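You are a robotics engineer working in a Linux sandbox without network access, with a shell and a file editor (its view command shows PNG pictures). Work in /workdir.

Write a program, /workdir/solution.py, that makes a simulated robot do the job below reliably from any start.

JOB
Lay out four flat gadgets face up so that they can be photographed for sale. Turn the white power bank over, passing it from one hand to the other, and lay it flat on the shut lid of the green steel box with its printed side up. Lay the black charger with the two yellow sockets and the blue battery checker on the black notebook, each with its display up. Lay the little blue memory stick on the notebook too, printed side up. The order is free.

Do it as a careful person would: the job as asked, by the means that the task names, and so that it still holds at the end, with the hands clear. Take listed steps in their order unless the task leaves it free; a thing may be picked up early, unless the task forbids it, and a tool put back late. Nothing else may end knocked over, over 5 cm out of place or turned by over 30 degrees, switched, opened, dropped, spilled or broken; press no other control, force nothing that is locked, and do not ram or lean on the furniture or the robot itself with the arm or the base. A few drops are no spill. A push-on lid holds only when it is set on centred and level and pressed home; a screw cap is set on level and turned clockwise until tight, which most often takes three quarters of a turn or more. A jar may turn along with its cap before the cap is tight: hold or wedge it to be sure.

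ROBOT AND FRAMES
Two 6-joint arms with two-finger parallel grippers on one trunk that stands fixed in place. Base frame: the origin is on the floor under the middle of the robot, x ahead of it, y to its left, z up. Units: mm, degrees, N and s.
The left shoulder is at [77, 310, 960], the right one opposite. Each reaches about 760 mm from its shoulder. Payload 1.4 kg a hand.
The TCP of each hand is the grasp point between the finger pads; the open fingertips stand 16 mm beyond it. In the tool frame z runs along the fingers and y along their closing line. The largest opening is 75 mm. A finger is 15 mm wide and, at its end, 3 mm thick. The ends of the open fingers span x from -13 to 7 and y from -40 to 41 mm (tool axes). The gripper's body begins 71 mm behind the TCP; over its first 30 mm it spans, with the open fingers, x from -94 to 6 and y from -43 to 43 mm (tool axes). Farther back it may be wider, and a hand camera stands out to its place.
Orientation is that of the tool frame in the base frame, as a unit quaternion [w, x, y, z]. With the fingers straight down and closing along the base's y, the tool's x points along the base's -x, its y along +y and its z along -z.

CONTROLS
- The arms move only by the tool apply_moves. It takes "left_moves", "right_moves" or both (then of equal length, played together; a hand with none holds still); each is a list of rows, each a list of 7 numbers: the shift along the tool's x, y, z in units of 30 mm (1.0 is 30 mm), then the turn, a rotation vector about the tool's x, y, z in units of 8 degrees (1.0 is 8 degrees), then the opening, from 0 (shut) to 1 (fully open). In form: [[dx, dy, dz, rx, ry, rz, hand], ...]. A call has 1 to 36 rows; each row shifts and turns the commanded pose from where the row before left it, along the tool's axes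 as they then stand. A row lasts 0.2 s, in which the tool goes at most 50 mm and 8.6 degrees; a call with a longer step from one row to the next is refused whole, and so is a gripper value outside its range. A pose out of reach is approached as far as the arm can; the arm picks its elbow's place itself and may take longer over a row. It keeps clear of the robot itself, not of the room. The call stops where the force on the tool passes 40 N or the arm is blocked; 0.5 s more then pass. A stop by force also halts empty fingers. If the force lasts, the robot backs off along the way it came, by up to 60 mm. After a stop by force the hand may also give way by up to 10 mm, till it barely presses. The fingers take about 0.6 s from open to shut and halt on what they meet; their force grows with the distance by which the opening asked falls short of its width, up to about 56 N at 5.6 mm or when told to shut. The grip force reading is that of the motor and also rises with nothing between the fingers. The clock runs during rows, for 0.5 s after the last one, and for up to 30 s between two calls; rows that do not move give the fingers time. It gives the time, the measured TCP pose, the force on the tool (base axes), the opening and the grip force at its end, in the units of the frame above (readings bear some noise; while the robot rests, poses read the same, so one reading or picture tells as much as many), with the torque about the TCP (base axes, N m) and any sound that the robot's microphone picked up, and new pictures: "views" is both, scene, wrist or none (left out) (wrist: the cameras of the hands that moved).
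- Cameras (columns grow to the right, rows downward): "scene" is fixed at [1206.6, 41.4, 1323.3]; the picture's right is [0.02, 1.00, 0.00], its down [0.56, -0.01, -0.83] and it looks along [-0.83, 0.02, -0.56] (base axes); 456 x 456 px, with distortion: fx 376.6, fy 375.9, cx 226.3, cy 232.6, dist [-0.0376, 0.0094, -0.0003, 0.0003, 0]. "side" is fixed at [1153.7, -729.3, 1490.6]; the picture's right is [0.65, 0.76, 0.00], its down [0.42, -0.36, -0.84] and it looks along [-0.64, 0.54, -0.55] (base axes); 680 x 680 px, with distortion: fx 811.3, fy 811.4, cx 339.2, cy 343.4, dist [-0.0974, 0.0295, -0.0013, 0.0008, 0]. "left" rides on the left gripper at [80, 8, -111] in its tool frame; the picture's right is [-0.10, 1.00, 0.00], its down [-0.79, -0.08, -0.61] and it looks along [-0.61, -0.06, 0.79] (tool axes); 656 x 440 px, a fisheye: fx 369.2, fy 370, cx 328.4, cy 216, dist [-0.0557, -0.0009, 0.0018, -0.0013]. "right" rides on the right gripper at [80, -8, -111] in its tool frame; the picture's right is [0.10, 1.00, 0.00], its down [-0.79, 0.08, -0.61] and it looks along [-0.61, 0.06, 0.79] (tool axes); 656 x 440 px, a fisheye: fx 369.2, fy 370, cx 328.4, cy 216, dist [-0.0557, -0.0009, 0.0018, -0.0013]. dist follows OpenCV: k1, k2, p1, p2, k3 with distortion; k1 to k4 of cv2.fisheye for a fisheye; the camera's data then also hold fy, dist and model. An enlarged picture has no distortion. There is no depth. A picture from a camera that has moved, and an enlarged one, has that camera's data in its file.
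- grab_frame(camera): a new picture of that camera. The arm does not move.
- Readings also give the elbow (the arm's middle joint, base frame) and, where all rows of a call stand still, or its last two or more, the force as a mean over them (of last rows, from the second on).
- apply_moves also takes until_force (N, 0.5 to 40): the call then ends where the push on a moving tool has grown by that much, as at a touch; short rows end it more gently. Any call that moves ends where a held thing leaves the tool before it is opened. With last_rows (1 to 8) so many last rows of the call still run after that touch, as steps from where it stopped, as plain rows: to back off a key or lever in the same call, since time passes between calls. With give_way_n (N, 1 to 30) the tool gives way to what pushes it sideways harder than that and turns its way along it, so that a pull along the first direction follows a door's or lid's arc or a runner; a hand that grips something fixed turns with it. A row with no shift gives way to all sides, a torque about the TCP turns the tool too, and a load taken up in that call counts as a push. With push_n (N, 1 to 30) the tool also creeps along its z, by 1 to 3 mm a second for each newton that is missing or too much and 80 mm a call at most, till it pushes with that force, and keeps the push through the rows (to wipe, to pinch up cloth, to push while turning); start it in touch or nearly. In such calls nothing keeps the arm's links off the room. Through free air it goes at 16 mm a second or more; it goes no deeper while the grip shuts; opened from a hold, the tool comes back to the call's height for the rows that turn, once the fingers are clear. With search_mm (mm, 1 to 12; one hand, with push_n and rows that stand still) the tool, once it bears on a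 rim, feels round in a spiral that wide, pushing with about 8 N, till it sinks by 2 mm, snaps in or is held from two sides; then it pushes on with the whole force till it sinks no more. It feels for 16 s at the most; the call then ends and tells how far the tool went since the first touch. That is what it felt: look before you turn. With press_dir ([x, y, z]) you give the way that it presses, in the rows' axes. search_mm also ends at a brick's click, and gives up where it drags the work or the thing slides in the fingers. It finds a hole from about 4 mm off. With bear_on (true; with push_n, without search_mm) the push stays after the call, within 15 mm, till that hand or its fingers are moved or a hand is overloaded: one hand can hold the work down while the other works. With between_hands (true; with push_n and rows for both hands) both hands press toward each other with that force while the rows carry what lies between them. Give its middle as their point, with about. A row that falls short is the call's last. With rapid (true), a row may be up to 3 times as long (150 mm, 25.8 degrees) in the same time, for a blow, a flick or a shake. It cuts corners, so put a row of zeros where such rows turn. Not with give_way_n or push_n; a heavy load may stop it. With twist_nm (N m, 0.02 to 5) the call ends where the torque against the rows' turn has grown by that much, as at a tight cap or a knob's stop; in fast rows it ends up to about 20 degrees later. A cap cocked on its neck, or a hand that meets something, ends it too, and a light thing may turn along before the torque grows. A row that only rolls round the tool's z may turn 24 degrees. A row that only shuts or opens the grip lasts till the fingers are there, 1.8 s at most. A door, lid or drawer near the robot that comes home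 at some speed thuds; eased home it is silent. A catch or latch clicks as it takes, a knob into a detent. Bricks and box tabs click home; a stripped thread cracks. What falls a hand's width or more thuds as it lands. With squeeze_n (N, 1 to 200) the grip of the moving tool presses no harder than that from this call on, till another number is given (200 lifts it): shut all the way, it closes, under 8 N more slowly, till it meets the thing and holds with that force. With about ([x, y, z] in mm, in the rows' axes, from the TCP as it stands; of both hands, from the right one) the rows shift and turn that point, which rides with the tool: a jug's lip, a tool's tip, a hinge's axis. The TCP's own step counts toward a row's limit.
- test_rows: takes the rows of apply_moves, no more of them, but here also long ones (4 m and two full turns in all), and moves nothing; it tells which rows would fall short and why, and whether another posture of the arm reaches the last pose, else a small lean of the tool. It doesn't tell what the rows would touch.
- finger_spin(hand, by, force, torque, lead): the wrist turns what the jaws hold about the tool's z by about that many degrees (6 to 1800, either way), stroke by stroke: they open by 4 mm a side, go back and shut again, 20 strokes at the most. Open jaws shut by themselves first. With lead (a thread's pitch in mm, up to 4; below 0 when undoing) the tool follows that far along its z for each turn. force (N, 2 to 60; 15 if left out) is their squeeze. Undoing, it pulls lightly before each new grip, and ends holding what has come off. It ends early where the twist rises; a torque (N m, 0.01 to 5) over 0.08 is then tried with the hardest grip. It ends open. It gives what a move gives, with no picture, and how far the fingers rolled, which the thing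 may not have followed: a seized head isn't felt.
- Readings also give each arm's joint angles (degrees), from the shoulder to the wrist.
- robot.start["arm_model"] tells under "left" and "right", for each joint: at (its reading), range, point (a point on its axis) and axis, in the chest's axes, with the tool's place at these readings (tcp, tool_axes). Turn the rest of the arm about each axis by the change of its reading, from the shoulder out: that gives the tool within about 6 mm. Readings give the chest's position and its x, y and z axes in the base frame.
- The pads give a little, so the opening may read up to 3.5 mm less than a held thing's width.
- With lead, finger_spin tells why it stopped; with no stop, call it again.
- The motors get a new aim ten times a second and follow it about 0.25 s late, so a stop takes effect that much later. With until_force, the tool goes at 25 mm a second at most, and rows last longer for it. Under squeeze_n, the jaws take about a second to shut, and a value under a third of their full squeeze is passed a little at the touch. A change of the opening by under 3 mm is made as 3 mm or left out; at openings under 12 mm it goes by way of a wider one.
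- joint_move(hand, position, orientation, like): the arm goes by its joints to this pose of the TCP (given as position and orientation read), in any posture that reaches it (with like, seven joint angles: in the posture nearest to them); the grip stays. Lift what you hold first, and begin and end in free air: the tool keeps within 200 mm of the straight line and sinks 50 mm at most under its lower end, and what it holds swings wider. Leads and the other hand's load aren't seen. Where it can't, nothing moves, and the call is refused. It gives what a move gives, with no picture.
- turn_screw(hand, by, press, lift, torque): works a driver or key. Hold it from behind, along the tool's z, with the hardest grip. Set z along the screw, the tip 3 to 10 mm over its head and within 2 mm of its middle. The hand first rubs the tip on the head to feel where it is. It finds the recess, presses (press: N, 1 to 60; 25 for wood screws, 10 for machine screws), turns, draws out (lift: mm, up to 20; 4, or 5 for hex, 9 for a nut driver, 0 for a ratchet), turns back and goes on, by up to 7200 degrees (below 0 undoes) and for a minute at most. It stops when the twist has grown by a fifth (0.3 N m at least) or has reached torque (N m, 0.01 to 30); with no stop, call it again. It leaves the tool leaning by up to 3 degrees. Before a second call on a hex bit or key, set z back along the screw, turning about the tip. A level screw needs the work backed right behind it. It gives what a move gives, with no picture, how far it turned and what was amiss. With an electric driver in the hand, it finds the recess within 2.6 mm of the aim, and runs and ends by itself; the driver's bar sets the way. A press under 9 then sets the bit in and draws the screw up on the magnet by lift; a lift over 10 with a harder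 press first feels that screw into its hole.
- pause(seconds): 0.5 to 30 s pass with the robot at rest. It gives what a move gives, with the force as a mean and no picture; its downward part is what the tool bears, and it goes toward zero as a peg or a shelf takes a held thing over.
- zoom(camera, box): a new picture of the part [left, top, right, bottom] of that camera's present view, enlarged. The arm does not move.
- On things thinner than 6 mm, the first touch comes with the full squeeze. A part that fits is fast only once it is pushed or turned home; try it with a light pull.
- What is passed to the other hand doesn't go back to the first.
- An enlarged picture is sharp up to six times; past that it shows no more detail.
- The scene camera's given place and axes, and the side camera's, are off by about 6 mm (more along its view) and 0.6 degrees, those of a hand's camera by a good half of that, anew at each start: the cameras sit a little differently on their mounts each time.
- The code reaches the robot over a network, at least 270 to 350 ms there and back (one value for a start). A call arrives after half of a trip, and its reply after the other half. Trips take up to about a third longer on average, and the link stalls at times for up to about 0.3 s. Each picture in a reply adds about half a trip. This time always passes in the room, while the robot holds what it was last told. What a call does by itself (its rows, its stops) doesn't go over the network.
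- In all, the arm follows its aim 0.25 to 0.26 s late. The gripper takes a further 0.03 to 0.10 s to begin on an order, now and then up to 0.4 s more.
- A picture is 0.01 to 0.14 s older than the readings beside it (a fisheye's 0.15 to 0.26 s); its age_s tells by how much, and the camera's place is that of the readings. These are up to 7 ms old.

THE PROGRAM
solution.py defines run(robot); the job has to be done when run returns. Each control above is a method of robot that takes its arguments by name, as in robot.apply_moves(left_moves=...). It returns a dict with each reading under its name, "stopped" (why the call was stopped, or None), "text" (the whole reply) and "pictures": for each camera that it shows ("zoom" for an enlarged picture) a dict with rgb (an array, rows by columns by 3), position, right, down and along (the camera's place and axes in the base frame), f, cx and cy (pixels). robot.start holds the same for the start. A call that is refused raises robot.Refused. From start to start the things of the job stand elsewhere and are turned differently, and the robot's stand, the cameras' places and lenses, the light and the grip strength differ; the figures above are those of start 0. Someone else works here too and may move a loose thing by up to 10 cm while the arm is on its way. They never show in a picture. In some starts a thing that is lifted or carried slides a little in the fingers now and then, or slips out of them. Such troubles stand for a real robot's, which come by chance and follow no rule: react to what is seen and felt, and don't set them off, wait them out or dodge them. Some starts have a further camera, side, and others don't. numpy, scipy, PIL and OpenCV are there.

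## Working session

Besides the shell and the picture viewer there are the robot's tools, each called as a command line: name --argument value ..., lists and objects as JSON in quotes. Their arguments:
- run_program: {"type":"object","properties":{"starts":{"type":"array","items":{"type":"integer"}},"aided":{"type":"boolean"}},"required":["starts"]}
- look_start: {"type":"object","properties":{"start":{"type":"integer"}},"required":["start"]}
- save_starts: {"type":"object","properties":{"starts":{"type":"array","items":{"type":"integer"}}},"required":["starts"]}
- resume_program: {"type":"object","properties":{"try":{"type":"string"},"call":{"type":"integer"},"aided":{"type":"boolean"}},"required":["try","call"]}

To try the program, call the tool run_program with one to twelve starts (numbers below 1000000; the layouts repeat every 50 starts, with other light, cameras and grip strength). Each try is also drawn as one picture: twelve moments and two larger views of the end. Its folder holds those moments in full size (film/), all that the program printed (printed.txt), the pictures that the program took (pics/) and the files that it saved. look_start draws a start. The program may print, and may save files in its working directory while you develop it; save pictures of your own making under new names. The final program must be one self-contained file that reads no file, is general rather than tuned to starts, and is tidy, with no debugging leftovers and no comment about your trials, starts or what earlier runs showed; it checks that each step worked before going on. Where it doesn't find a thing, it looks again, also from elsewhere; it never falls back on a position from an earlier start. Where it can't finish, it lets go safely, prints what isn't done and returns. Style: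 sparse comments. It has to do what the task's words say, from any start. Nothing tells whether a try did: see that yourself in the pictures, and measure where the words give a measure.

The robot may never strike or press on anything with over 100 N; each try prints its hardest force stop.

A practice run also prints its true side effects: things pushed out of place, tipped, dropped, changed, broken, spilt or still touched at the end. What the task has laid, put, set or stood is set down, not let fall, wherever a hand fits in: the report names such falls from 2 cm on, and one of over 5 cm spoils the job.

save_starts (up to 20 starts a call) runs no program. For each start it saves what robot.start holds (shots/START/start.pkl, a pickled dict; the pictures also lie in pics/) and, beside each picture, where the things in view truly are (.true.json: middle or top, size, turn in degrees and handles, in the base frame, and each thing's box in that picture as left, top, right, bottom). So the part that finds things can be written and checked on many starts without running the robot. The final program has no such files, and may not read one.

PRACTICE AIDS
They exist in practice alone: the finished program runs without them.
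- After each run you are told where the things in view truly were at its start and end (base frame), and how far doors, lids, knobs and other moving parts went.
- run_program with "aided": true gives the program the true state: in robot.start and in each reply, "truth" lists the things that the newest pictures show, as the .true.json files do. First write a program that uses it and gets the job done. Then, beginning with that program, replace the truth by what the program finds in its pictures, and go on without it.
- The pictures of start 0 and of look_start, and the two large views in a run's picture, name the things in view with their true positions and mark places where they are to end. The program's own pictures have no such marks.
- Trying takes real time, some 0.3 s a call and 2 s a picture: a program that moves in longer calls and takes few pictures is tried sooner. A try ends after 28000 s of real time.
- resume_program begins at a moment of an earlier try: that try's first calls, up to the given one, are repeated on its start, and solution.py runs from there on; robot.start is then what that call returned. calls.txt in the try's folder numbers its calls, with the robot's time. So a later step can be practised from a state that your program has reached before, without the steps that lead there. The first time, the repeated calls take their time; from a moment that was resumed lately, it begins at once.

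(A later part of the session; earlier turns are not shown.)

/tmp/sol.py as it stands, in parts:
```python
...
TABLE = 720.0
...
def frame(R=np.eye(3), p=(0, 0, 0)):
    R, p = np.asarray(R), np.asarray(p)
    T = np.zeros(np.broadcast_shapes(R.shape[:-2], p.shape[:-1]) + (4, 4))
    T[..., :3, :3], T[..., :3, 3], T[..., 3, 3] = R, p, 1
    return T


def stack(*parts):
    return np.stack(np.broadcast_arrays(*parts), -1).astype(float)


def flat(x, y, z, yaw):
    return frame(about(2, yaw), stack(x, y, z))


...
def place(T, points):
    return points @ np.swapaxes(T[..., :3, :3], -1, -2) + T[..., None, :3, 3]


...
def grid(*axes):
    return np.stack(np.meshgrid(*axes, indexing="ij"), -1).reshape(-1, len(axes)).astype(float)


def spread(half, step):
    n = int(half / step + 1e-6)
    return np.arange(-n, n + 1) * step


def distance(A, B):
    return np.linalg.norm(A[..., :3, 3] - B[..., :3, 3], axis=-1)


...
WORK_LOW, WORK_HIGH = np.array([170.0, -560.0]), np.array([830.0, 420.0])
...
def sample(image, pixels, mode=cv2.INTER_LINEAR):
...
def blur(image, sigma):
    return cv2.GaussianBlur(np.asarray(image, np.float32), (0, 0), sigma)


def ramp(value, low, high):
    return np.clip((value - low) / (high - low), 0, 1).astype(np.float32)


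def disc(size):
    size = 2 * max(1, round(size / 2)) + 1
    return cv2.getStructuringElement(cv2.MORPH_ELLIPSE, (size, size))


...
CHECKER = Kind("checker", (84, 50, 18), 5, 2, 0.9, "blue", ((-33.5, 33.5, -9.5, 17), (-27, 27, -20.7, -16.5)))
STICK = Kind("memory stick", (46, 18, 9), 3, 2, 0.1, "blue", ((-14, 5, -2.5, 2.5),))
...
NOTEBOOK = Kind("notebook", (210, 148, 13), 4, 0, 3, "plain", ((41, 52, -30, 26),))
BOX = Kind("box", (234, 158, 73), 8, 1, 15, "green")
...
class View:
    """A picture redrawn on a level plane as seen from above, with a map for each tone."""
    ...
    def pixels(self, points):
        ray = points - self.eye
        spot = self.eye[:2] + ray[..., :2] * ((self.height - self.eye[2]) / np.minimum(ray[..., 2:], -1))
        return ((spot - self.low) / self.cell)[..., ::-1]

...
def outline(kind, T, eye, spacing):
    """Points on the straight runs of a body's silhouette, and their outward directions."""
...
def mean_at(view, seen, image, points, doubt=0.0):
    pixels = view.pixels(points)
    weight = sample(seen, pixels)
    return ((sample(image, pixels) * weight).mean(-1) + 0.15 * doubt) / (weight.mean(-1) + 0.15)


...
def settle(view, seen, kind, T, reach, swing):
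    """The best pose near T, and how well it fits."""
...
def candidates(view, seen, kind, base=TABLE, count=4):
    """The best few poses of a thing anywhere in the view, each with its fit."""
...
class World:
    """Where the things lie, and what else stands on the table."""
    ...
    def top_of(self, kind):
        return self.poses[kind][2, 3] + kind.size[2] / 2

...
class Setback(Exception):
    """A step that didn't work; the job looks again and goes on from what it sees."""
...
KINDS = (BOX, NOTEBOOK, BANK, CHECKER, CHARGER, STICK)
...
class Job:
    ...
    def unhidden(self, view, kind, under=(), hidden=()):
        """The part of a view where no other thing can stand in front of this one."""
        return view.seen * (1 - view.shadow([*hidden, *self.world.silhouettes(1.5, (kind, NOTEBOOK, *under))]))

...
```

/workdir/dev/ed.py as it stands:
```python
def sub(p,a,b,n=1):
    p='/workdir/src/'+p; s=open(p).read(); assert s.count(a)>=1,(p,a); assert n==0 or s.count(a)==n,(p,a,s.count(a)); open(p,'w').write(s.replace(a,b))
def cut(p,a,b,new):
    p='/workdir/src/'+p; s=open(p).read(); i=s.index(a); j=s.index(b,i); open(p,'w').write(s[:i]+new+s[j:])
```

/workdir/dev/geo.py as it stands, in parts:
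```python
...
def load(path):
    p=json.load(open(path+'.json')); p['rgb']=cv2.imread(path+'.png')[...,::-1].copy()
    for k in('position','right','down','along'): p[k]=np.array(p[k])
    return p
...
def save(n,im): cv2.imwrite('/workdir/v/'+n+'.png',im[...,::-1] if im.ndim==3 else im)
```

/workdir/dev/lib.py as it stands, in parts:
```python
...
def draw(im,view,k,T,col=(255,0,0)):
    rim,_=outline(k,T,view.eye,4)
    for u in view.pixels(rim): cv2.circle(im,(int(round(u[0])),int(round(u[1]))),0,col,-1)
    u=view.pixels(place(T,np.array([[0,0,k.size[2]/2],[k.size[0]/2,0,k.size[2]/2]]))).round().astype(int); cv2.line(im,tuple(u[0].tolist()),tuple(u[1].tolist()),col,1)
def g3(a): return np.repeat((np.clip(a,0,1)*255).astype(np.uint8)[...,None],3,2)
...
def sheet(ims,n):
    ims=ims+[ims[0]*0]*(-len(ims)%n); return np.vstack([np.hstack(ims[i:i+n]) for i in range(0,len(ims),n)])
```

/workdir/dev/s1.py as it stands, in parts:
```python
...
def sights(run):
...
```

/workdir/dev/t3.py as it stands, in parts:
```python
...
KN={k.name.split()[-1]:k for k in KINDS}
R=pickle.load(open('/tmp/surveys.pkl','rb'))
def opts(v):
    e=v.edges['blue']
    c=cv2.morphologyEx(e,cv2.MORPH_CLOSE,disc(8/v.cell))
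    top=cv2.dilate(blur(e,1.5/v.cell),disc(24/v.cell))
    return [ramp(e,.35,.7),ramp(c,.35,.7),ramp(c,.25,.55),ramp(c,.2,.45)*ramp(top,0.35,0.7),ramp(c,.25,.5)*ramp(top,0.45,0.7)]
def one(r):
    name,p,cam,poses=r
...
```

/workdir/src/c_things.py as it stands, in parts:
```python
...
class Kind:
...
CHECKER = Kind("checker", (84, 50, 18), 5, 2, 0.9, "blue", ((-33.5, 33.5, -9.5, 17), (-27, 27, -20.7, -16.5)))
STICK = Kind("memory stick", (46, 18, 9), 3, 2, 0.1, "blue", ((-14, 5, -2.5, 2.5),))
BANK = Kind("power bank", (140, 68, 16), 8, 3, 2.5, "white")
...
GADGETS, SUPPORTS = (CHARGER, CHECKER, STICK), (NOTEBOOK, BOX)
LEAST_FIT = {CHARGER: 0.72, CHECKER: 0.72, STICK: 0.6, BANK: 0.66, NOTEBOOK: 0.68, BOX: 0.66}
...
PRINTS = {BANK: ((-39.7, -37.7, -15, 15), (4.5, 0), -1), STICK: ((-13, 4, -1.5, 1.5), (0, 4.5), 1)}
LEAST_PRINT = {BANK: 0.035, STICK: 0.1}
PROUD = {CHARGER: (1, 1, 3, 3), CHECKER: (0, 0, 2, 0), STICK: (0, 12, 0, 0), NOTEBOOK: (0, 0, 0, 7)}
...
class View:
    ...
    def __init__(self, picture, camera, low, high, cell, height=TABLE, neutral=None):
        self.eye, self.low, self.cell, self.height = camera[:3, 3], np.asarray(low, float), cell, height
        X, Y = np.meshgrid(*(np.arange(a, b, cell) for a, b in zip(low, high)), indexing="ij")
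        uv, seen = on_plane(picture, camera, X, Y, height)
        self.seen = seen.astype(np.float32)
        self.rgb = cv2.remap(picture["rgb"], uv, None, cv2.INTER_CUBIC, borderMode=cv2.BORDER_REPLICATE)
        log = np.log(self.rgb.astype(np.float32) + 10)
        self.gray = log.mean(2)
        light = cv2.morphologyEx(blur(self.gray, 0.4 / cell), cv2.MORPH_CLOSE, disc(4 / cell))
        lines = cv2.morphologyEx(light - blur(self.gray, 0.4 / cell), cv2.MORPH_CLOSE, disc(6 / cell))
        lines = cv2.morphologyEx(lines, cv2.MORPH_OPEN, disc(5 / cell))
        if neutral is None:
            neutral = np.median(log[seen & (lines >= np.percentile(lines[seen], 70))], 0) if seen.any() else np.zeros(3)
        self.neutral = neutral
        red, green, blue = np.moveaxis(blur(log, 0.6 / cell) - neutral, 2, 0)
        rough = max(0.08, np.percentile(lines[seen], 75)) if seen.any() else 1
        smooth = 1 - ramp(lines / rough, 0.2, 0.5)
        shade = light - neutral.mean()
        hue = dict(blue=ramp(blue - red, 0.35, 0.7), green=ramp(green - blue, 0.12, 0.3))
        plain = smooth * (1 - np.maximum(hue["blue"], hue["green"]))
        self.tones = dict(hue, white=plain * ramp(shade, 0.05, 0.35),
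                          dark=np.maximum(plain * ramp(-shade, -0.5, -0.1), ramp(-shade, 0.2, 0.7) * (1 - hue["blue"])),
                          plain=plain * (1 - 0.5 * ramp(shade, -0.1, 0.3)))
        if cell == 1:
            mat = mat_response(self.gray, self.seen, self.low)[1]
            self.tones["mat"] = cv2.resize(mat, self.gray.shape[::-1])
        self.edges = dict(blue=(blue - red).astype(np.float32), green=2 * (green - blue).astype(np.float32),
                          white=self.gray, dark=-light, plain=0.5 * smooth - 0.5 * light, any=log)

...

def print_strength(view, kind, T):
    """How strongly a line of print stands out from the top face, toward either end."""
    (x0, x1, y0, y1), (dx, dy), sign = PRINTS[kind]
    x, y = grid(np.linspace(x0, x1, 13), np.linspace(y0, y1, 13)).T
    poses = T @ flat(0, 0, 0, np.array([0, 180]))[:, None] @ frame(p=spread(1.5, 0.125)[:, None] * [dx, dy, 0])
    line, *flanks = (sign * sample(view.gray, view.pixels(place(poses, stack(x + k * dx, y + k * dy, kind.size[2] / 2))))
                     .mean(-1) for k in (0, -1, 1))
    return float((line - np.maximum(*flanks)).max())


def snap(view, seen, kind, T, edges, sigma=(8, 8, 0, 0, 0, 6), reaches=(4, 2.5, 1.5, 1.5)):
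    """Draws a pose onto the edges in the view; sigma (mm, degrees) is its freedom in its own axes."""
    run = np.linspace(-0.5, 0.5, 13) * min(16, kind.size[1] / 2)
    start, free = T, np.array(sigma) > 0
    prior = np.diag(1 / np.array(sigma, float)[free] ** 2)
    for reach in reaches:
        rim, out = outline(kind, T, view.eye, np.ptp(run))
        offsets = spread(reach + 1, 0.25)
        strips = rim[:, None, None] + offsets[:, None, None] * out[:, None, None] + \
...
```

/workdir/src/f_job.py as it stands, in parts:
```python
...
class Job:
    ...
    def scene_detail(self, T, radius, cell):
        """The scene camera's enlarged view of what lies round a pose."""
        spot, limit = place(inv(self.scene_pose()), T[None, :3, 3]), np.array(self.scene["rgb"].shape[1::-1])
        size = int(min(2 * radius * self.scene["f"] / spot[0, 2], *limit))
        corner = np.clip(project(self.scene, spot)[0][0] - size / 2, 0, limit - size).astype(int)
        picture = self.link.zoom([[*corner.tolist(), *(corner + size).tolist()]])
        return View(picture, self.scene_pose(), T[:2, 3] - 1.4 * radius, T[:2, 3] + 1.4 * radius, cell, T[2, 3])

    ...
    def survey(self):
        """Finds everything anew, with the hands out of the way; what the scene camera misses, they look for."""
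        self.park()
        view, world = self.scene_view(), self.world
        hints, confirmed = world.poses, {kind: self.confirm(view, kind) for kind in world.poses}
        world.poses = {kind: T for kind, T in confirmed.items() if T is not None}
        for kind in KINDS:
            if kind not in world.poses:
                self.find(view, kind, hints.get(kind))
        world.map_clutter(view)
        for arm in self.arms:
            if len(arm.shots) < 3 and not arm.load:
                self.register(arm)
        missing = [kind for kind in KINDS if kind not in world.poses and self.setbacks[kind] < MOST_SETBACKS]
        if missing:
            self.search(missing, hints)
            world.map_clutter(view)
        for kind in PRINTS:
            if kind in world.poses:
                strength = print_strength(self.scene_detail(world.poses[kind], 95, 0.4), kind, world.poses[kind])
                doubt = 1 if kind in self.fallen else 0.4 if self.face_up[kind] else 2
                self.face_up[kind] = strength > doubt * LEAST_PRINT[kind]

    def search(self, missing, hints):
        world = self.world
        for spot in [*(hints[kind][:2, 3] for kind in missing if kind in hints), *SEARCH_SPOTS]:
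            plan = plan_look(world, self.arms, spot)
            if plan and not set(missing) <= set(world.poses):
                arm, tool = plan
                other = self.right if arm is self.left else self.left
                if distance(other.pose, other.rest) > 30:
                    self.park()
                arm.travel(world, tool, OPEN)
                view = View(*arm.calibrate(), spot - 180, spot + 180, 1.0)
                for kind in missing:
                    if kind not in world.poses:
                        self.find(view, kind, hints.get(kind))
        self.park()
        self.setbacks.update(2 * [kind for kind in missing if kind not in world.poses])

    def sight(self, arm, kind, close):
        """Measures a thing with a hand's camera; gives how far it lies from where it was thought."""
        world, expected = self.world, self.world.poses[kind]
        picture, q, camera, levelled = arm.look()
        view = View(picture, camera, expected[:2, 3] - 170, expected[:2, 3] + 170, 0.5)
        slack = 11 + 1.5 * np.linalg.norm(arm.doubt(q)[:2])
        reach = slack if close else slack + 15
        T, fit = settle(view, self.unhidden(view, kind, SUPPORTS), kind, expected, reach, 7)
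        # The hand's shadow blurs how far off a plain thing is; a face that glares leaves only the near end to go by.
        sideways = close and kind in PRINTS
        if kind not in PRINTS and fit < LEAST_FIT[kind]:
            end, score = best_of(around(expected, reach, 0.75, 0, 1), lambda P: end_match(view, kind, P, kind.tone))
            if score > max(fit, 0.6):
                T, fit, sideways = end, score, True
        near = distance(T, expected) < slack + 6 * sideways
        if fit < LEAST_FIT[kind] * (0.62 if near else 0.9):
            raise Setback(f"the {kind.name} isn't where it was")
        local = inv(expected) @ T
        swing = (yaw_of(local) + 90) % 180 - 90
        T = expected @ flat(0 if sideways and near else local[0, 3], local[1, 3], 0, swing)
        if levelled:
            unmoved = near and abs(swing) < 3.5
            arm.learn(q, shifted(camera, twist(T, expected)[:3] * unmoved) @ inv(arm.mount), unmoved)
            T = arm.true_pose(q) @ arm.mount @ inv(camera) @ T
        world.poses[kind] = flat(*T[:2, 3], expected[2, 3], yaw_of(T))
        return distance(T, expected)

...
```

```bash
cd /workdir/dev && cat s1.py; cat > t4.py <<'E'
from t3 import *
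want=sys.argv[1:]
ims=[]
for name,p,cam,poses in R:
    if name not in want: continue
    v=View(p,cam,WORK_LOW-[60,0],WORK_HIGH,1.0); j=Job.__new__(Job); j.world=World(); j.world.poses={KN[k]:T for k,T in poses.items() if k!='stick'}
    G=poses['stick']; v.tones['blue']=opts(v)[2]; bad=(0,None)
    for under in [[],[NOTEBOOK],[BOX]]:
        seen=j.unhidden(v,STICK,under)
        for T,fit in candidates(v,seen,STICK,j.world.top_of(*under) if under else TABLE):
            if not under:
                rim,o=outline(STICK,T,v.eye,4); fit*=min(1.0,0.45+float(mean_at(v,seen,v.tones['mat'],rim+9*o,0.6)))
            if j.world.under(STICK,T)==under and distance(T,G)>=20 and fit>bad[0]: bad=(fit,T)
    for T in (G,bad[1]):
        u=v.pixels(T[None,:3,3])[0].astype(int); im=v.rgb.copy(); draw(im,v,STICK,T)
        for a in (im,g3(v.tones['blue'])):
            a=cv2.copyMakeBorder(a,60,60,60,60,cv2.BORDER_CONSTANT)[u[1]:u[1]+120,u[0]:u[0]+120]; ims.append(cv2.resize(a,None,fx=1.5,fy=1.5))
    cv2.putText(ims[-4],name[4:],(2,12),0,0.45,(255,255,0),1)
save('t4',sheet(ims,8))
E
python3 t4.py 012_start73.7 013_start76.6 014_start106.0 015_start117.6 015_start122.0 013_start101.5 014_start112.10 014_start115.6 012_start76.0 014_start109.0
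```

```text
from lib import *
import re
def sights(run):
    d=pickle.load(open(run+'/looks.pkl','rb')); lines=open(run+'/log.txt').read().split('\n')
    pics=[(f[:-4],load(f[:-4])) for f in sorted(glob.glob(run+'/pics/*_left.png')+glob.glob(run+'/pics/*_right.png'))]
    for i,l in enumerate(lines):
        m=re.match(r' *(\d+) +\S+ +settle (charger|checker|power bank|memory stick) \[(\S+) (\S+) (\S+) y(\S+)\] -> \(\[(\S+) (\S+) (\S+) y(\S+)\], (\S+)\)',l)
        if m and 'look' in lines[i-1] and 'sight(' in lines[i-2]:
            L=[x for x in d['looks'] if x['n']==int(m[1])]
            if not L: continue
            L=L[0]; k=[k for k in KINDS if k.name==m[2]][0]
            f,p=min([x for x in pics if L['hand'] in x[0][-6:]],key=lambda x:np.abs(joints_of(L['hand'],camera_of(x[1])@inv(camera_mount(L['hand'])))-L['q']).max())
            yield dict(n=L['n'],kind=k,pic=mask_hand(p,d['arms'][L['hand']][0],GRIPS[k][0]),camera=L['camera'],exp=flat(*map(float,m.groups()[2:6])),got=flat(*map(float,m.groups()[6:10])),fit=float(m[11]),close='True' in lines[i-2],tilt=np.degrees(np.arcsin((L['camera']@inv(camera_mount(L['hand'])))[2,0]*-1)))
if __name__=='__main__':
  for run in sorted(glob.glob('/workdir/runs/012*')):
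    for s in sights(run):
        k=s['kind']
        if k not in (CHARGER,CHECKER) or s['tilt']<15: continue
        v=View(s['pic'],s['camera'],s['exp'][:2,3]-170,s['exp'][:2,3]+170,0.5)
        T,f=best_of(around(s['exp'],24,1.5,0,1),lambda P:end_match(v,k,P)); T,f=best_of(around(T,1.5,.5,0,1),lambda P:end_match(v,k,P))
        far=around(s['exp'],80,2,0,1); far=far[distance(far,T)>25]
        print(run[-2:],s['n'],k.name,'t%.0f'%s['tilt'],'C' if s['close'] else ' ','face %.2f end %.2f false %.2f'%(s['fit'],f,end_match(v,k,far).max()),(inv(s['got'])@T)[:2,3])
```

View /workdir/v/t4.png

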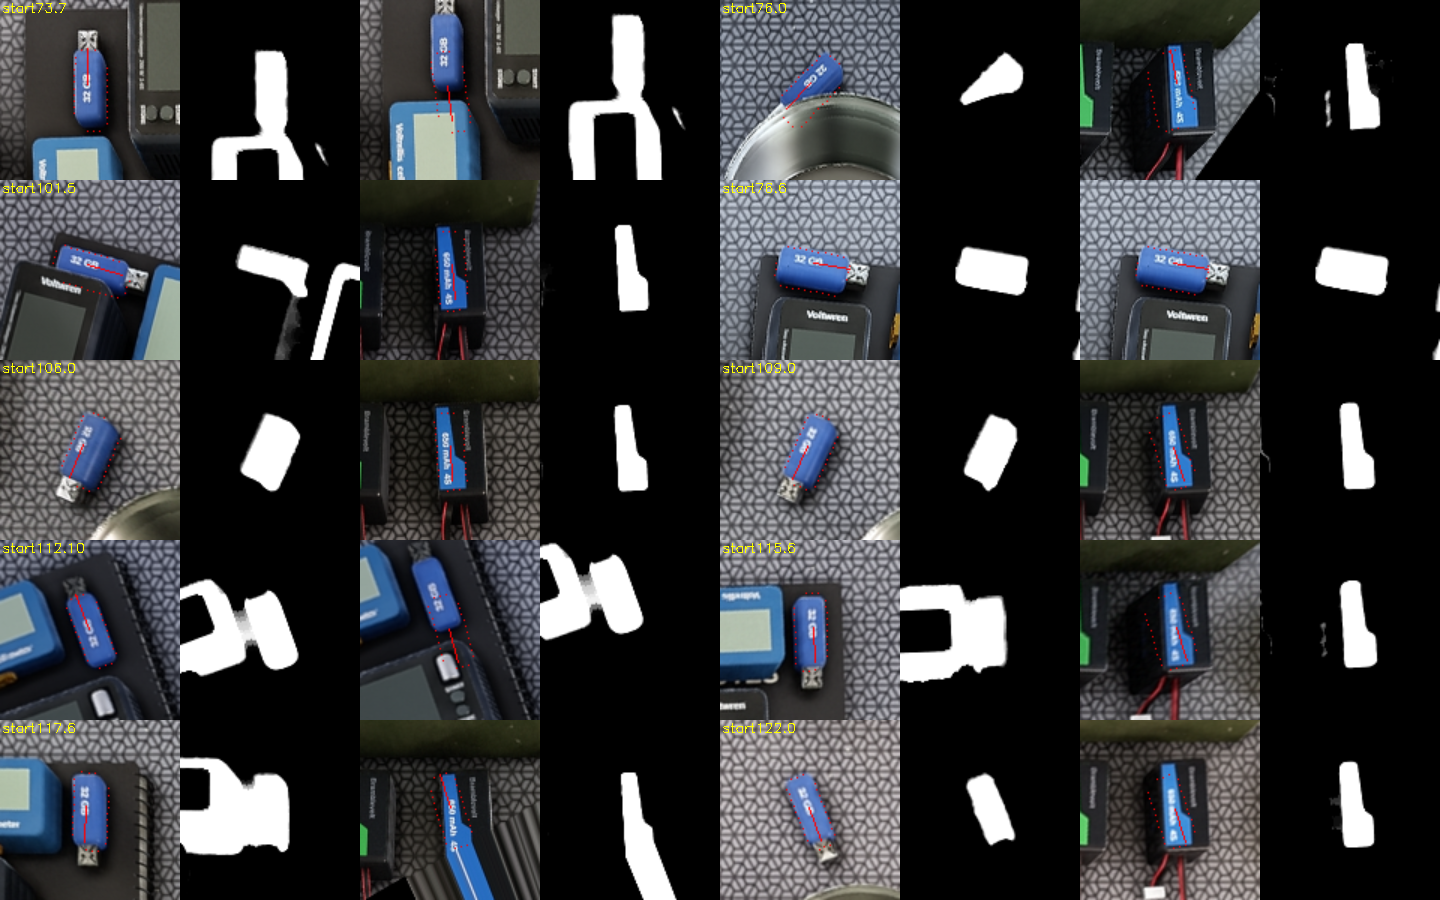

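```bash
cd /workdir/dev && cat > t5.py <<'E'
from t3 import *
from s1 import sights
def chroma(v):
    log=np.log(v.rgb.astype(np.float32)+10); return blur(log,0.6/v.cell)-v.neutral
def stat(v,pts):
    c=sample(chroma(v),v.pixels(pts)); c=c[sample(v.seen,v.pixels(pts))>0.9]
    br=c[:,2]-c[:,0]; k=br>0.25
    if k.sum()<5: return None
    r=(c[k,2]-c[k,1])/br[k]; return np.r_[np.percentile(r,[10,50,90]),np.percentile(br[k],[10,50])]
def top(k,T,n=15):
    x,y=grid(*(np.linspace(-1,1,n)*(s/2-2) for s in k.size[:2])).T; return place(T,stack(x,y,k.size[2]/2))
S=[];C=[];L=[]
for name,p,cam,poses in R:
    if not name.endswith('.0'): continue
    v=View(p,cam,WORK_LOW-[60,0],WORK_HIGH,1.0)
    S.append(stat(v,top(STICK,poses['stick']))); C.append(stat(v,top(CHECKER,poses['checker'])))
    x,y=grid(np.arange(520,700,2),np.arange(150,380,2)).T; L.append(stat(v,stack(x,y,745)))
def rep(n,A):
    A=np.array([a for a in A if a is not None]); print(n,len(A),'\n',np.percentile(A,[0,10,50,90,100],axis=0))
rep('stick',S);rep('checker',C);rep('label',L)
H=[]
for run in sorted(glob.glob('/workdir/runs/01[4-7]*')):
    for s in sights(run):
        if s['kind'] in (STICK,CHECKER): H.append(dict(s,name=run.split('/')[-1],kind=s['kind'].name))
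pickle.dump(H,open('/tmp/sights.pkl','wb'))
for k in (STICK,CHECKER):
    rep('hand '+k.name,[stat(View(s['pic'],s['camera'],s['exp'][:2,3]-170,s['exp'][:2,3]+170,1.0),top(k,s['got'])) for s in H if s['kind']==k.name and s['fit']>0.3])
E
time python3 t5.py
```

```text
stick 49 
 [[0.48 0.49 0.5  0.3  0.45]
 [0.5  0.51 0.54 0.34 0.61]
 [0.52 0.54 0.57 0.45 0.76]
 [0.54 0.56 0.59 0.55 0.88]
 [0.56 0.6  0.63 0.59 0.98]]
checker 49 
 [[0.25 0.31 0.34 0.31 0.54]
 [0.28 0.32 0.35 0.44 0.68]
 [0.3  0.34 0.37 0.5  0.81]
 [0.33 0.36 0.41 0.59 0.9 ]
 [0.34 0.37 0.41 0.61 0.97]]
label 48 
 [[-2.42  0.33  0.41  0.26  0.28]
 [ 0.3   0.35  0.45  0.28  0.76]
 [ 0.35  0.39  0.47  0.34  0.97]
 [ 0.39  0.44  0.54  0.4   1.14]
 [ 0.52  0.71  0.83  0.45  1.19]]
hand memory stick 140 
 [[0.48 0.5  0.53 0.29 0.52]
 [0.51 0.53 0.56 0.36 0.75]
 [0.53 0.56 0.6  0.44 0.81]
 [0.56 0.59 0.64 0.56 0.96]
 [0.59 0.64 0.7  0.63 1.05]]
hand checker 80 
 [[0.29 0.32 0.34 0.27 0.4 ]
 [0.31 0.34 0.36 0.38 0.67]
 [0.34 0.37 0.41 0.57 0.88]
 [0.38 0.41 0.46 0.7  0.98]
 [0.44 0.47 0.52 0.77 1.05]]
real	0m28.641s
user	0m26.927s
sys	0m1.528s
```

```bash
cd /workdir/dev && python3 - <<'E'
s=open('t3.py').read()
i=s.index('def opts'); j=s.index('def one')
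s=s[:i]+'''def opts(v):
    log=np.log(v.rgb.astype(np.float32)+10); r,g,b=np.moveaxis(blur(log,0.6/v.cell)-v.neutral,2,0); e=b-r
    def cl(a,n): return cv2.morphologyEx(a,cv2.MORPH_CLOSE,disc(n/v.cell))
    h=(b-g)/np.maximum(e,0.1)
    return [ramp(e,.35,.7),cl(ramp(e,.25,.55)*ramp(h,.41,.48),8),cl(ramp(e,.25,.5)*ramp(h,.39,.47),8),cl(ramp(e,.25,.5)*ramp(h,.41,.48),6),cl(ramp(e,.2,.45)*ramp(h,.41,.48),8)]
'''+s[j:]
open('t3.py','w').write(s)
E
python3 t3.py | cut -c1-170 | head -40
cat > t6.py <<'E'
from t3 import *
H=[s for s in pickle.load(open('/tmp/sights.pkl','rb')) if s['kind']=='memory stick']
def f(s):
    v=View(s['pic'],s['camera'],s['exp'][:2,3]-170,s['exp'][:2,3]+170,0.5); out=[]
    for t in opts(v):
        v.tones['blue']=t; T,fit=settle(v,v.seen,STICK,s['exp'],13 if s['close'] else 28,7); out.append((fit,distance(T,s['got'])))
    return out
with Pool(2) as P: A=np.array(P.map(f,H))
for i in range(A.shape[1]): print(i,np.sort(A[:,i,0])[:14],np.median(A[:,i,0]).round(2),np.sort(A[:,i,1])[::-1][:8])
for s,a in zip(H,A):
    if a[:,0].min()<0.7: print(s['name'],s['n'],s['close'],a[:,0],a[:,1])
E
python3 t6.py
```

```text
0 good [0.   0.52 0.53 0.54 0.55 0.59 0.62 0.62] 0.88 dist [99.   19.99 10.42 10.15 10.12  9.22] bad [0.83 0.63 0.63 0.62 0.6  0.6  0.6  0.58]
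1 good [0.61 0.61 0.62 0.65 0.66 0.66 0.69 0.69] 0.94 dist [3.62 2.08 1.91 1.77 1.44 1.18] bad [0.97 0.68 0.56 0.56 0.54 0.51 0.5  0.48]
2 good [0.63 0.65 0.66 0.66 0.66 0.68 0.69 0.69] 0.95 dist [3.82 3.62 3.21 3.1  1.95 1.78] bad [0.97 0.67 0.67 0.56 0.55 0.54 0.51 0.5 ]
3 good [0.64 0.65 0.66 0.66 0.66 0.68 0.71 0.72] 0.95 dist [19.99  3.82  3.61  3.56  3.21  2.08] bad [0.97 0.67 0.65 0.56 0.55 0.54 0.51 0.5 ]
4 good [0.66 0.66 0.66 0.66 0.7  0.7  0.71 0.73] 0.94 dist [3.61 3.21 3.13 1.87 1.75 1.57] bad [0.97 0.67 0.67 0.56 0.55 0.54 0.52 0.51]
012_start73.7 0.92 0 0.63 | 1.00 0 0.68 | 1.00 0 0.67 | 0.99 0 0.65 | 1.00 1 0.67
012_start76.0 0.62 0 0.34 | 0.66 0 0.34 | 0.66 0 0.34 | 0.66 0 0.34 | 0.66 0 0.33
013_start101.5 0.00 99 0.54 | 0.72 2 0.00 | 0.69 3 0.00 | 0.75 2 0.00 | 0.70 3 0.34
013_start102.0 0.55 9 0.51 | 0.69 1 0.36 | 0.72 1 0.37 | 0.71 1 0.37 | 0.78 1 0.37
013_start108.0 0.70 0 0.44 | 0.92 0 0.00 | 0.93 0 0.00 | 0.93 0 0.00 | 0.93 0 0.00
013_start58.5 0.80 2 0.58 | 0.94 0 0.51 | 0.94 0 0.51 | 0.93 0 0.51 | 0.94 0 0.52
013_start76.0 0.62 0 0.34 | 0.66 0 0.34 | 0.66 0 0.34 | 0.66 0 0.34 | 0.66 0 0.33
013_start76.6 0.81 0 0.83 | 0.96 0 0.97 | 0.96 0 0.97 | 0.96 0 0.97 | 0.96 0 0.97
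014_start106.0 0.86 0 0.62 | 0.98 0 0.28 | 0.98 0 0.28 | 0.98 0 0.28 | 0.98 0 0.28
014_start106.5 0.89 0 0.63 | 0.95 0 0.00 | 0.96 0 0.00 | 0.95 0 0.00 | 0.96 0 0.00
014_start108.0 0.70 0 0.44 | 0.92 0 0.00 | 0.93 0 0.00 | 0.93 0 0.00 | 0.93 0 0.00
014_start108.7 0.70 1 0.36 | 0.87 0 0.00 | 0.90 0 0.00 | 0.87 0 0.00 | 0.90 0 0.00
014_start109.0 0.87 0 0.55 | 0.96 0 0.00 | 0.96 0 0.30 | 0.97 0 0.30 | 0.96 0 0.31
014_start109.5 0.82 1 0.56 | 0.89 0 0.00 | 0.89 0 0.00 | 0.89 0 0.00 | 0.89 0 0.00
014_start112.10 0.82 0 0.48 | 0.69 2 0.00 | 0.68 2 0.49 | 0.75 0 0.00 | 0.66 2 0.48
014_start114.5 0.96 0 0.56 | 0.97 0 0.56 | 0.97 0 0.55 | 0.97 0 0.55 | 0.94 0 0.55
014_start115.6 0.59 0 0.32 | 0.61 0 0.00 | 0.63 0 0.00 | 0.64 0 0.00 | 0.66 0 0.00
015_start117.0 0.78 0 0.60 | 0.94 0 0.00 | 0.95 0 0.32 | 0.95 0 0.00 | 0.95 0 0.00
015_start117.6 0.76 0 0.60 | 0.71 0 0.00 | 0.71 0 0.34 | 0.72 0 0.42 | 0.70 0 0.00
015_start121.0 0.66 0 0.40 | 0.88 1 0.00 | 0.92 0 0.31 | 0.91 0 0.00 | 0.98 0 0.00
015_start122.0 0.90 0 0.60 | 0.93 0 0.00 | 0.92 3 0.00 | 0.92 3 0.00 | 0.94 3 0.00
015_start122.5 0.93 0 0.58 | 0.99 0 0.00 | 0.99 0 0.00 | 0.98 0 0.00 | 0.98 0 0.00
015_start126.0 0.69 0 0.53 | 0.92 1 0.00 | 0.95 1 0.00 | 0.95 1 0.00 | 0.98 1 0.00
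015_start128.5 0.91 0 0.48 | 0.88 0 0.56 | 0.87 0 0.56 | 0.87 0 0.56 | 0.83 0 0.56
016_start150.6 0.88 0 0.55 | 0.95 0 0.00 | 0.96 0 0.00 | 0.96 0 0.00 | 0.95 0 0.00
016_start157.0 0.63 0 0.56 | 0.85 0 0.00 | 0.89 0 0.00 | 0.88 0 0.00 | 0.95 0 0.00
016_start157.6 0.70 0 0.56 | 0.89 0 0.47 | 0.91 0 0.50 | 0.90 0 0.48 | 0.92 0 0.51
017_start152.7 0.95 0 0.40 | 0.99 0 0.00 | 0.99 0 0.67 | 0.99 0 0.67 | 0.98 0 0.67
017_start153.10 0.71 0 0.28 | 0.79 0 0.00 | 0.79 0 0.00 | 0.80 0 0.00 | 0.80 0 0.00
017_start155.0 0.64 0 0.53 | 0.89 0 0.00 | 0.92 0 0.40 | 0.81 4 0.00 | 0.93 0 0.41
017_start155.8 0.64 0 0.53 | 0.85 4 0.00 | 0.85 4 0.00 | 0.85 4 0.00 | 0.82 4 0.00
017_start156.0 0.54 10 0.00 | 0.65 1 0.00 | 0.69 1 0.32 | 0.68 1 0.32 | 0.77 1 0.35
017_start156.1 0.52 10 0.00 | 0.61 1 0.00 | 0.65 1 0.31 | 0.65 1 0.00 | 0.73 1 0.35
017_start156.2 0.53 10 0.00 | 0.62 1 0.00 | 0.66 1 0.31 | 0.66 1 0.31 | 0.75 1 0.34
017_start156.3 0.70 0 0.40 | 0.97 0 0.47 | 0.99 0 0.48 | 0.99 0 0.48 | 1.00 0 0.48
0 [-0.    0.    0.    0.    0.35  0.42  0.44  0.49  0.6   0.62  0.67  0.69  0.71  0.71] 0.95 [5.13 1.61 1.58 0.18 0.13 0.11 0.1  0.09]
1 [-0.    0.    0.    0.    0.49  0.51  0.53  0.59  0.76  0.78  0.81  0.81  0.86  0.86] 1.0 [4.98 4.07 1.92 1.61 1.6  0.46 0.35 0.35]
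2 [-0.    0.    0.    0.    0.5   0.53  0.55  0.62  0.78  0.8   0.82  0.84  0.87  0.88] 1.0 [4.98 4.42 1.92 1.61 1.6  0.46 0.4  0.35]
3 [-0.    0.    0.    0.    0.5   0.53  0.54  0.61  0.78  0.78  0.8   0.82  0.87  0.88] 1.0 [4.98 4.42 1.92 1.61 1.6  0.46 0.4  0.35]
4 [0.   0.   0.   0.   0.51 0.54 0.6  0.67 0.83 0.83 0.85 0.87 0.88 0.89] 1.0 [4.43 1.92 1.61 1.6  0.63 0.58 0.46 0.42]
014_start111 40 False [0.67 0.78 0.8  0.78 0.83] [0.08 0.08 0.08 0.08 0.08]
014_start111 42 True [0.35 0.51 0.55 0.54 0.6 ] [0.02 0.16 0.17 0.17 0.17]
014_start111 59 True [0.42 0.59 0.62 0.61 0.67] [0.01 0.13 0.12 0.12 0.12]
014_start112 41 True [-0. -0. -0. -0.  0.] [5.13 4.98 4.98 4.98 0.06]
014_start113 16 True [0.62 0.76 0.78 0.78 0.83] [0.06 0.09 0.09 0.09 0.09]
014_start116 16 True [0. 0. 0. 0. 0.] [0.08 0.08 0.08 0.08 0.08]
015_start120 65 True [0. 0. 0. 0. 0.] [0.01 0.01 0.01 0.01 0.01]
015_start125 16 True [0.6  0.81 0.84 0.82 0.88] [0.04 0.05 0.05 0.05 0.05]
016_start152 16 True [0. 0. 0. 0. 0.] [0.03 0.03 0.03 0.03 0.03]
017_start153 16 True [0.69 0.87 0.88 0.88 0.9 ] [0.03 0.14 0.25 0.3  0.28]
017_start156 146 True [0.44 0.49 0.5  0.5  0.51] [1.58 1.6  1.6  1.6  1.6 ]
017_start156 148 True [0.49 0.53 0.53 0.53 0.54] [1.61 1.61 1.61 1.61 1.61]
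```

```bash
cd /workdir/dev && python3 - <<'E'
from ed import *
sub('c_things.py','''STICK = Kind("memory stick", (46, 18, 9), 3, 2, 0.1, "blue",''','''STICK = Kind("memory stick", (46, 18, 9), 3, 2, 0.1, "indigo",''')
sub('c_things.py','''        self.tones = dict(hue, white=plain * ramp(shade, 0.05, 0.35),
''','''        indigo = ramp(blue - red, 0.2, 0.45) * ramp((blue - green) / np.maximum(blue - red, 0.1), 0.41, 0.48)
        self.tones = dict(hue, indigo=cv2.morphologyEx(indigo, cv2.MORPH_CLOSE, disc(8 / cell)),
                          white=plain * ramp(shade, 0.05, 0.35),
''')
sub('c_things.py','''        self.edges = dict(blue=(blue - red).astype(np.float32), green=2 * (green - blue).astype(np.float32),
                          white=self.gray,''','''        bluer, greener = (blue - red).astype(np.float32), 2 * (green - blue).astype(np.float32)
        self.edges = dict(blue=bluer, indigo=bluer, green=greener,
                          white=self.gray,''')
E
grep -n "edges = dict" -A2 ../src/c_things.py
cat > t7.py <<'E'
from h5 import *
from s1 import sights
from multiprocessing import Pool
if not os.path.exists('/tmp/sights2.pkl'):
    H=[dict(s,name=run.split('/')[-1],kind=s['kind'].name) for run in sorted(glob.glob('/workdir/runs/01[4-7]*')) for s in sights(run)]
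    pickle.dump(H,open('/tmp/sights2.pkl','wb'))
H=pickle.load(open('/tmp/sights2.pkl','rb')); K={k.name:k for k in KINDS}
def f(s):
    k=K[s['kind']]; E=s['exp']
    v=View(s['pic'],s['camera'],E[:2,3]-170,E[:2,3]+170,0.5); reach=13 if s['close'] else 28
    T,fit=settle(v,v.seen,k,E,reach,7); t=time.process_time()
    c=candidates(v,v.seen,k,E[2,3]-k.size[2]/2,2); t=time.process_time()-t
    out=[fit,c[0][1] if c else 0,distance(c[0][0],T) if c else 0,t]
    if s['close'] and k in PRINTS:
        for d in (-60,-30,30,60):
            E2=E@flat(d,0,0,0); T2,f2=settle(v,v.seen,k,E2,reach,7); out+=[f2]
    else: out+=[0]*4
    return out
if __name__=='__main__':
    with Pool(2) as P: A=np.array(P.map(f,H))
    pickle.dump(A,open('/tmp/t7.pkl','wb')); print(len(A),A[:,3].mean())
    for s,a in zip(H,A):
        if a[2]>6 and a[1]>a[0]-0.05 or a[0]<0.6: print(s['name'],s['n'],s['kind'],s['close'],a[:3])
    for k in PRINTS:
        B=np.array([a for s,a in zip(H,A) if s['close'] and s['kind']==k.name and a[0]>0.4])
        print(k.name,len(B),'\n',np.percentile(B[:,[0,1,4,5,6,7]],[0,10,50,90,100],axis=0),'\n',np.percentile(B[:,1:2]-B[:,4:],[0,10,50],axis=0))
E
time python3 t7.py
```

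```text
76:        self.edges = dict(blue=bluer, indigo=bluer, green=greener,
77-                          white=self.gray, dark=-light, plain=0.5 * smooth - 0.5 * light, any=log)
78-
512 0.3161173294374997
014_start108 70 charger False [0.44 0.44 0.04]
014_start108 72 charger True [ 0.26  0.33 31.08]
014_start108 97 power bank True [ 0.41  0.83 49.92]
014_start111 42 memory stick True [0.6  0.6  0.01]
014_start112 41 memory stick True [ 0.    0.89 59.51]
014_start113 42 charger True [  0.33   0.36 113.4 ]
014_start116 16 memory stick True [ 0.    0.98 61.89]
015_start120 65 memory stick True [  0.     0.89 103.11]
015_start120 129 power bank True [0.59 0.59 0.01]
015_start127 67 checker True [0.57 0.58 0.04]
015_start127 94 power bank True [ 0.06  0.75 70.77]
015_start129 43 checker True [ 0.27  1.13 54.9 ]
015_start129 84 charger False [0.55 0.55 0.16]
015_start129 86 charger True [ 0.29  0.4  16.91]
016_start152 16 memory stick True [ 0.    1.   81.58]
016_start152 168 power bank True [0.54 0.54 0.  ]
016_start152 213 power bank False [ 0.2   0.47 44.07]
016_start154 165 power bank True [ -0.     0.62 169.27]
017_start152 42 checker True [ 0.09  0.87 98.02]
017_start153 40 checker False [  0.12   0.27 148.23]
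017_start153 165 power bank True [0.34 0.33 0.16]
017_start153 216 power bank True [ 0.57  0.53 18.23]
017_start155 160 power bank True [ 0.55  0.81 23.96]
017_start156 146 memory stick True [ 0.51  1.   16.12]
017_start156 148 memory stick True [ 0.54  1.   14.89]
017_start159 163 power bank True [0.55 0.55 0.  ]
power bank 111 
 [[0.41 0.53 0.11 0.24 0.27 0.18]
 [0.73 0.73 0.38 0.53 0.5  0.36]
 [0.85 0.84 0.52 0.64 0.61 0.45]
 [0.92 0.92 0.58 0.69 0.72 0.53]
 [0.96 0.96 0.83 0.83 0.82 0.59]] 
 [[ 0.   -0.   -0.02  0.05]
 [ 0.24  0.13  0.1   0.3 ]
 [ 0.33  0.21  0.23  0.39]]
memory stick 75 
 [[ 0.51  0.6  -0.02  0.    0.41 -0.03]
 [ 0.89  0.92 -0.    0.49  0.48 -0.  ]
 [ 1.    1.    0.    0.57  0.54  0.  ]
 [ 1.    1.    0.01  0.61  0.6   0.01]
 [ 1.    1.    0.2   0.82  1.    0.52]] 
 [[ 0.54  0.1  -0.    0.48]
 [ 0.89  0.34  0.3   0.88]
 [ 1.    0.42  0.46  1.  ]]
real	2m18.767s
user	4m6.834s
sys	0m3.353s
```

```bash
cd /workdir/dev && cat > t8.py <<'E'
from t7 import *
ims=[]
for s in H:
    if (s['name'],s['n']) in [('017_start155',160),('017_start155',158),('014_start108',97),('017_start153',165),('017_start153',216),('016_start154',165),('017_start159',163),('015_start120',129),('014_start108',72),('016_start152',213)]:
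        k=K[s['kind']]; E=s['exp']; v=View(s['pic'],s['camera'],E[:2,3]-170,E[:2,3]+170,0.5)
        c=candidates(v,v.seen,k,E[2,3]-k.size[2]/2,2)
        im=v.rgb.copy(); draw(im,v,k,E,(255,0,0)); draw(im,v,k,c[0][0],(0,255,0)); im=cv2.dilate(im,np.ones((1,1)))
        im=im[120:560,120:560].copy(); cv2.putText(im,s['name']+':%d'%s['n'],(2,14),0,0.5,(255,255,0),1); ims.append(cv2.resize(im,None,fx=0.8,fy=0.8,interpolation=cv2.INTER_AREA))
save('t8',sheet(ims,4))
E
python3 t8.py; grep -nE "^ *1(5[6-9]|6[0-9]) " ../runs/017_start155/log.txt | grep -E "settle|SLID|!!|set_width" | cut -c1-200
```

```text
301: 158  238.5           settle power bank [349.0 -5.6 728.0 y19.6] -> ([319.6 -13.1 728.0 y19.6], 0.85)
307: 160  241.6           settle power bank [319.9 -13.0 728.0 y19.6] -> ([304.7 -17.1 728.0 y19.2], 0.64)
```

View /workdir/v/t8.png

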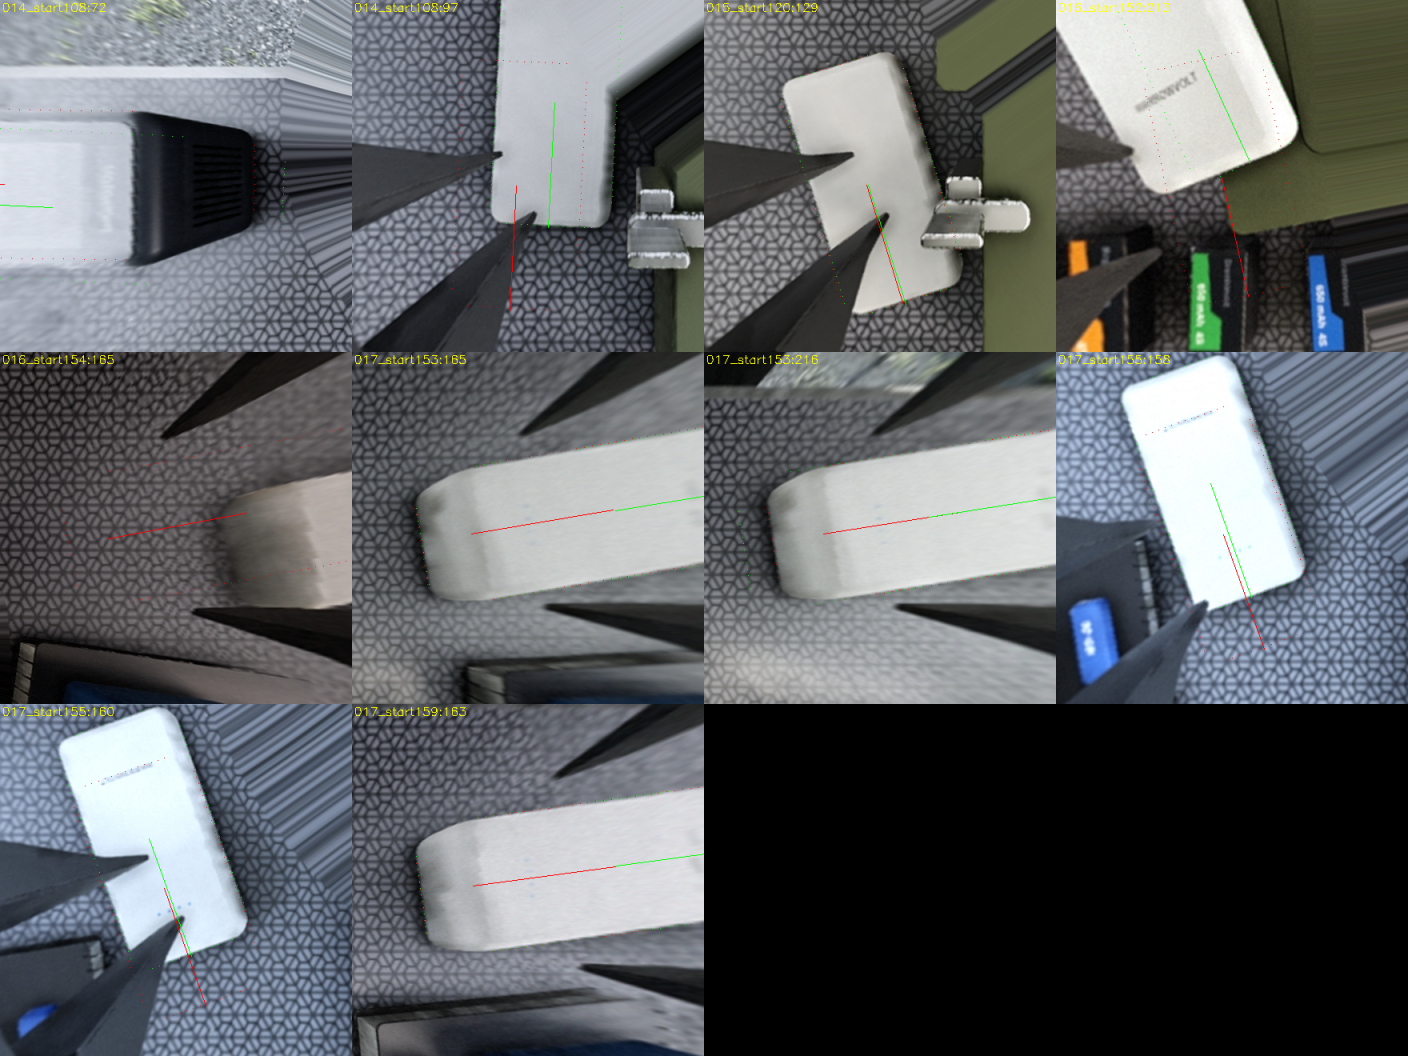

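```bash
cd /workdir/dev && python3 - <<'E'
from ed import *
sub('c_things.py','''        self.edges = dict(blue=bluer, indigo=bluer, green=greener,
                          white=self.gray, dark=-light, plain=0.5 * smooth - 0.5 * light, any=log)
''','''        self.edges = dict(blue=bluer, indigo=bluer, green=greener, white=self.gray, dark=-light,
                          plain=0.5 * smooth - 0.5 * light, any=log)
''')
cut('c_things.py','def print_strength','def snap','''def print_strength(view, seen, kind, T):
    """How strongly a line of print stands out from the top face toward either end, and whether both ends are in view."""
    (x0, x1, y0, y1), (dx, dy), sign = PRINTS[kind]
    x, y = grid(np.linspace(x0, x1, 13), np.linspace(y0, y1, 13)).T
    poses = T @ flat(0, 0, 0, np.array([0, 180]))[:, None] @ frame(p=spread(1.5, 0.125)[:, None] * [dx, dy, 0])
    strips = np.array([view.pixels(place(poses, stack(x + k * dx, y + k * dy, kind.size[2] / 2))) for k in (0, -1, 1)])
    shown = sample(seen, strips).min(0)
    line, *flanks = sign * (sample(view.gray, strips) * shown).sum(-1) / np.maximum(shown.sum(-1), 0.4 * len(x))
    return float((line - np.maximum(*flanks)).max()), bool(shown.mean((1, 2)).min() > 0.6)


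''')
sub('c_things.py','LEAST_PRINT = {BANK: 0.035, STICK: 0.1}','LEAST_PRINT = {BANK: 0.04, STICK: 0.06}')
cut('f_job.py','''        for kind in PRINTS:
            if kind in world.poses:''','    def search','''        for kind in PRINTS:
            if kind in world.poses:
                self.check_face(kind, world.poses[kind])

    def check_face(self, kind, T):
        """Tells from its print which side of a thing is up; it takes more to overrule what is known."""
        view = self.scene_detail(T, 95, 0.4)
        strength, in_view = print_strength(view, self.unhidden(view, kind, self.world.under(kind, T)), kind, T)
        doubt = 1 if kind in self.fallen else 0.4 if self.face_up[kind] else 2
        printed = strength > doubt * LEAST_PRINT[kind]
        if printed or in_view:
            self.face_up[kind] = printed

''')
sub('f_job.py','''        T, fit = settle(view, self.unhidden(view, kind, SUPPORTS), kind, expected, reach, 7)
''','''        seen = self.unhidden(view, kind, SUPPORTS)
        T, fit = settle(view, seen, kind, expected, reach, 7)
        if fit < 0.88 and any(better > max(fit + 0.12, LEAST_FIT[kind]) and distance(elsewhere, T) > 8 for elsewhere, better
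                              in candidates(view, seen, kind, expected[2, 3] - kind.size[2] / 2, 2)):
            raise Setback(f"the {kind.name} was moved")
''')
E
sed -n '/def flaw/,$p' ../src/f_job.py
```

```text
    def flaw(self, kind):
        """What is still amiss with a thing, or None."""
        for needed in (kind, GOALS[kind]):
            if needed not in self.world.poses:
                return f"the {needed.name} wasn't found"
        if not self.world.lies_on(kind, GOALS[kind], -4):
            return f"the {kind.name} doesn't lie on the {GOALS[kind].name}"
        if not self.face_up[kind]:
            return f"the {kind.name} lies face down"
        if kind is BANK and not self.passed:
            return "the power bank wasn't passed from hand to hand"
        return f"the {kind.name} fell and wasn't set down again" if kind in self.fallen else None

    def step(self):
        """Looks, and does the next thing; tells whether there is anything left to try."""
        self.subject = self.aim = None
        self.survey()
        todo = [kind for kind in GOALS if self.flaw(kind) and self.setbacks[kind] < MOST_SETBACKS]
        ready = [kind for kind in todo if kind in self.world.poses and GOALS[kind] in self.world.poses]
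        if any(kind in GADGETS for kind in ready):
            self.gadget_step([kind for kind in ready if kind in GADGETS])
        elif ready:
            self.bank_step()
        return any(self.setbacks[GOALS[kind]] < MOST_SETBACKS for kind in todo)

    def run(self):
        for _ in range(MOST_STEPS):
            try:
                if not self.step():
                    break
            except Setback as setback:
                self.setbacks[self.subject] += 1
                self.note(setback)
                self.recover()
        self.recover()
        flaws = dict.fromkeys(filter(None, map(self.flaw, GOALS)))
        print("Not done: " + "; ".join(flaws) if flaws else "Done: all four things lie in their places.")


def run(robot):
    Job(robot).run()
```

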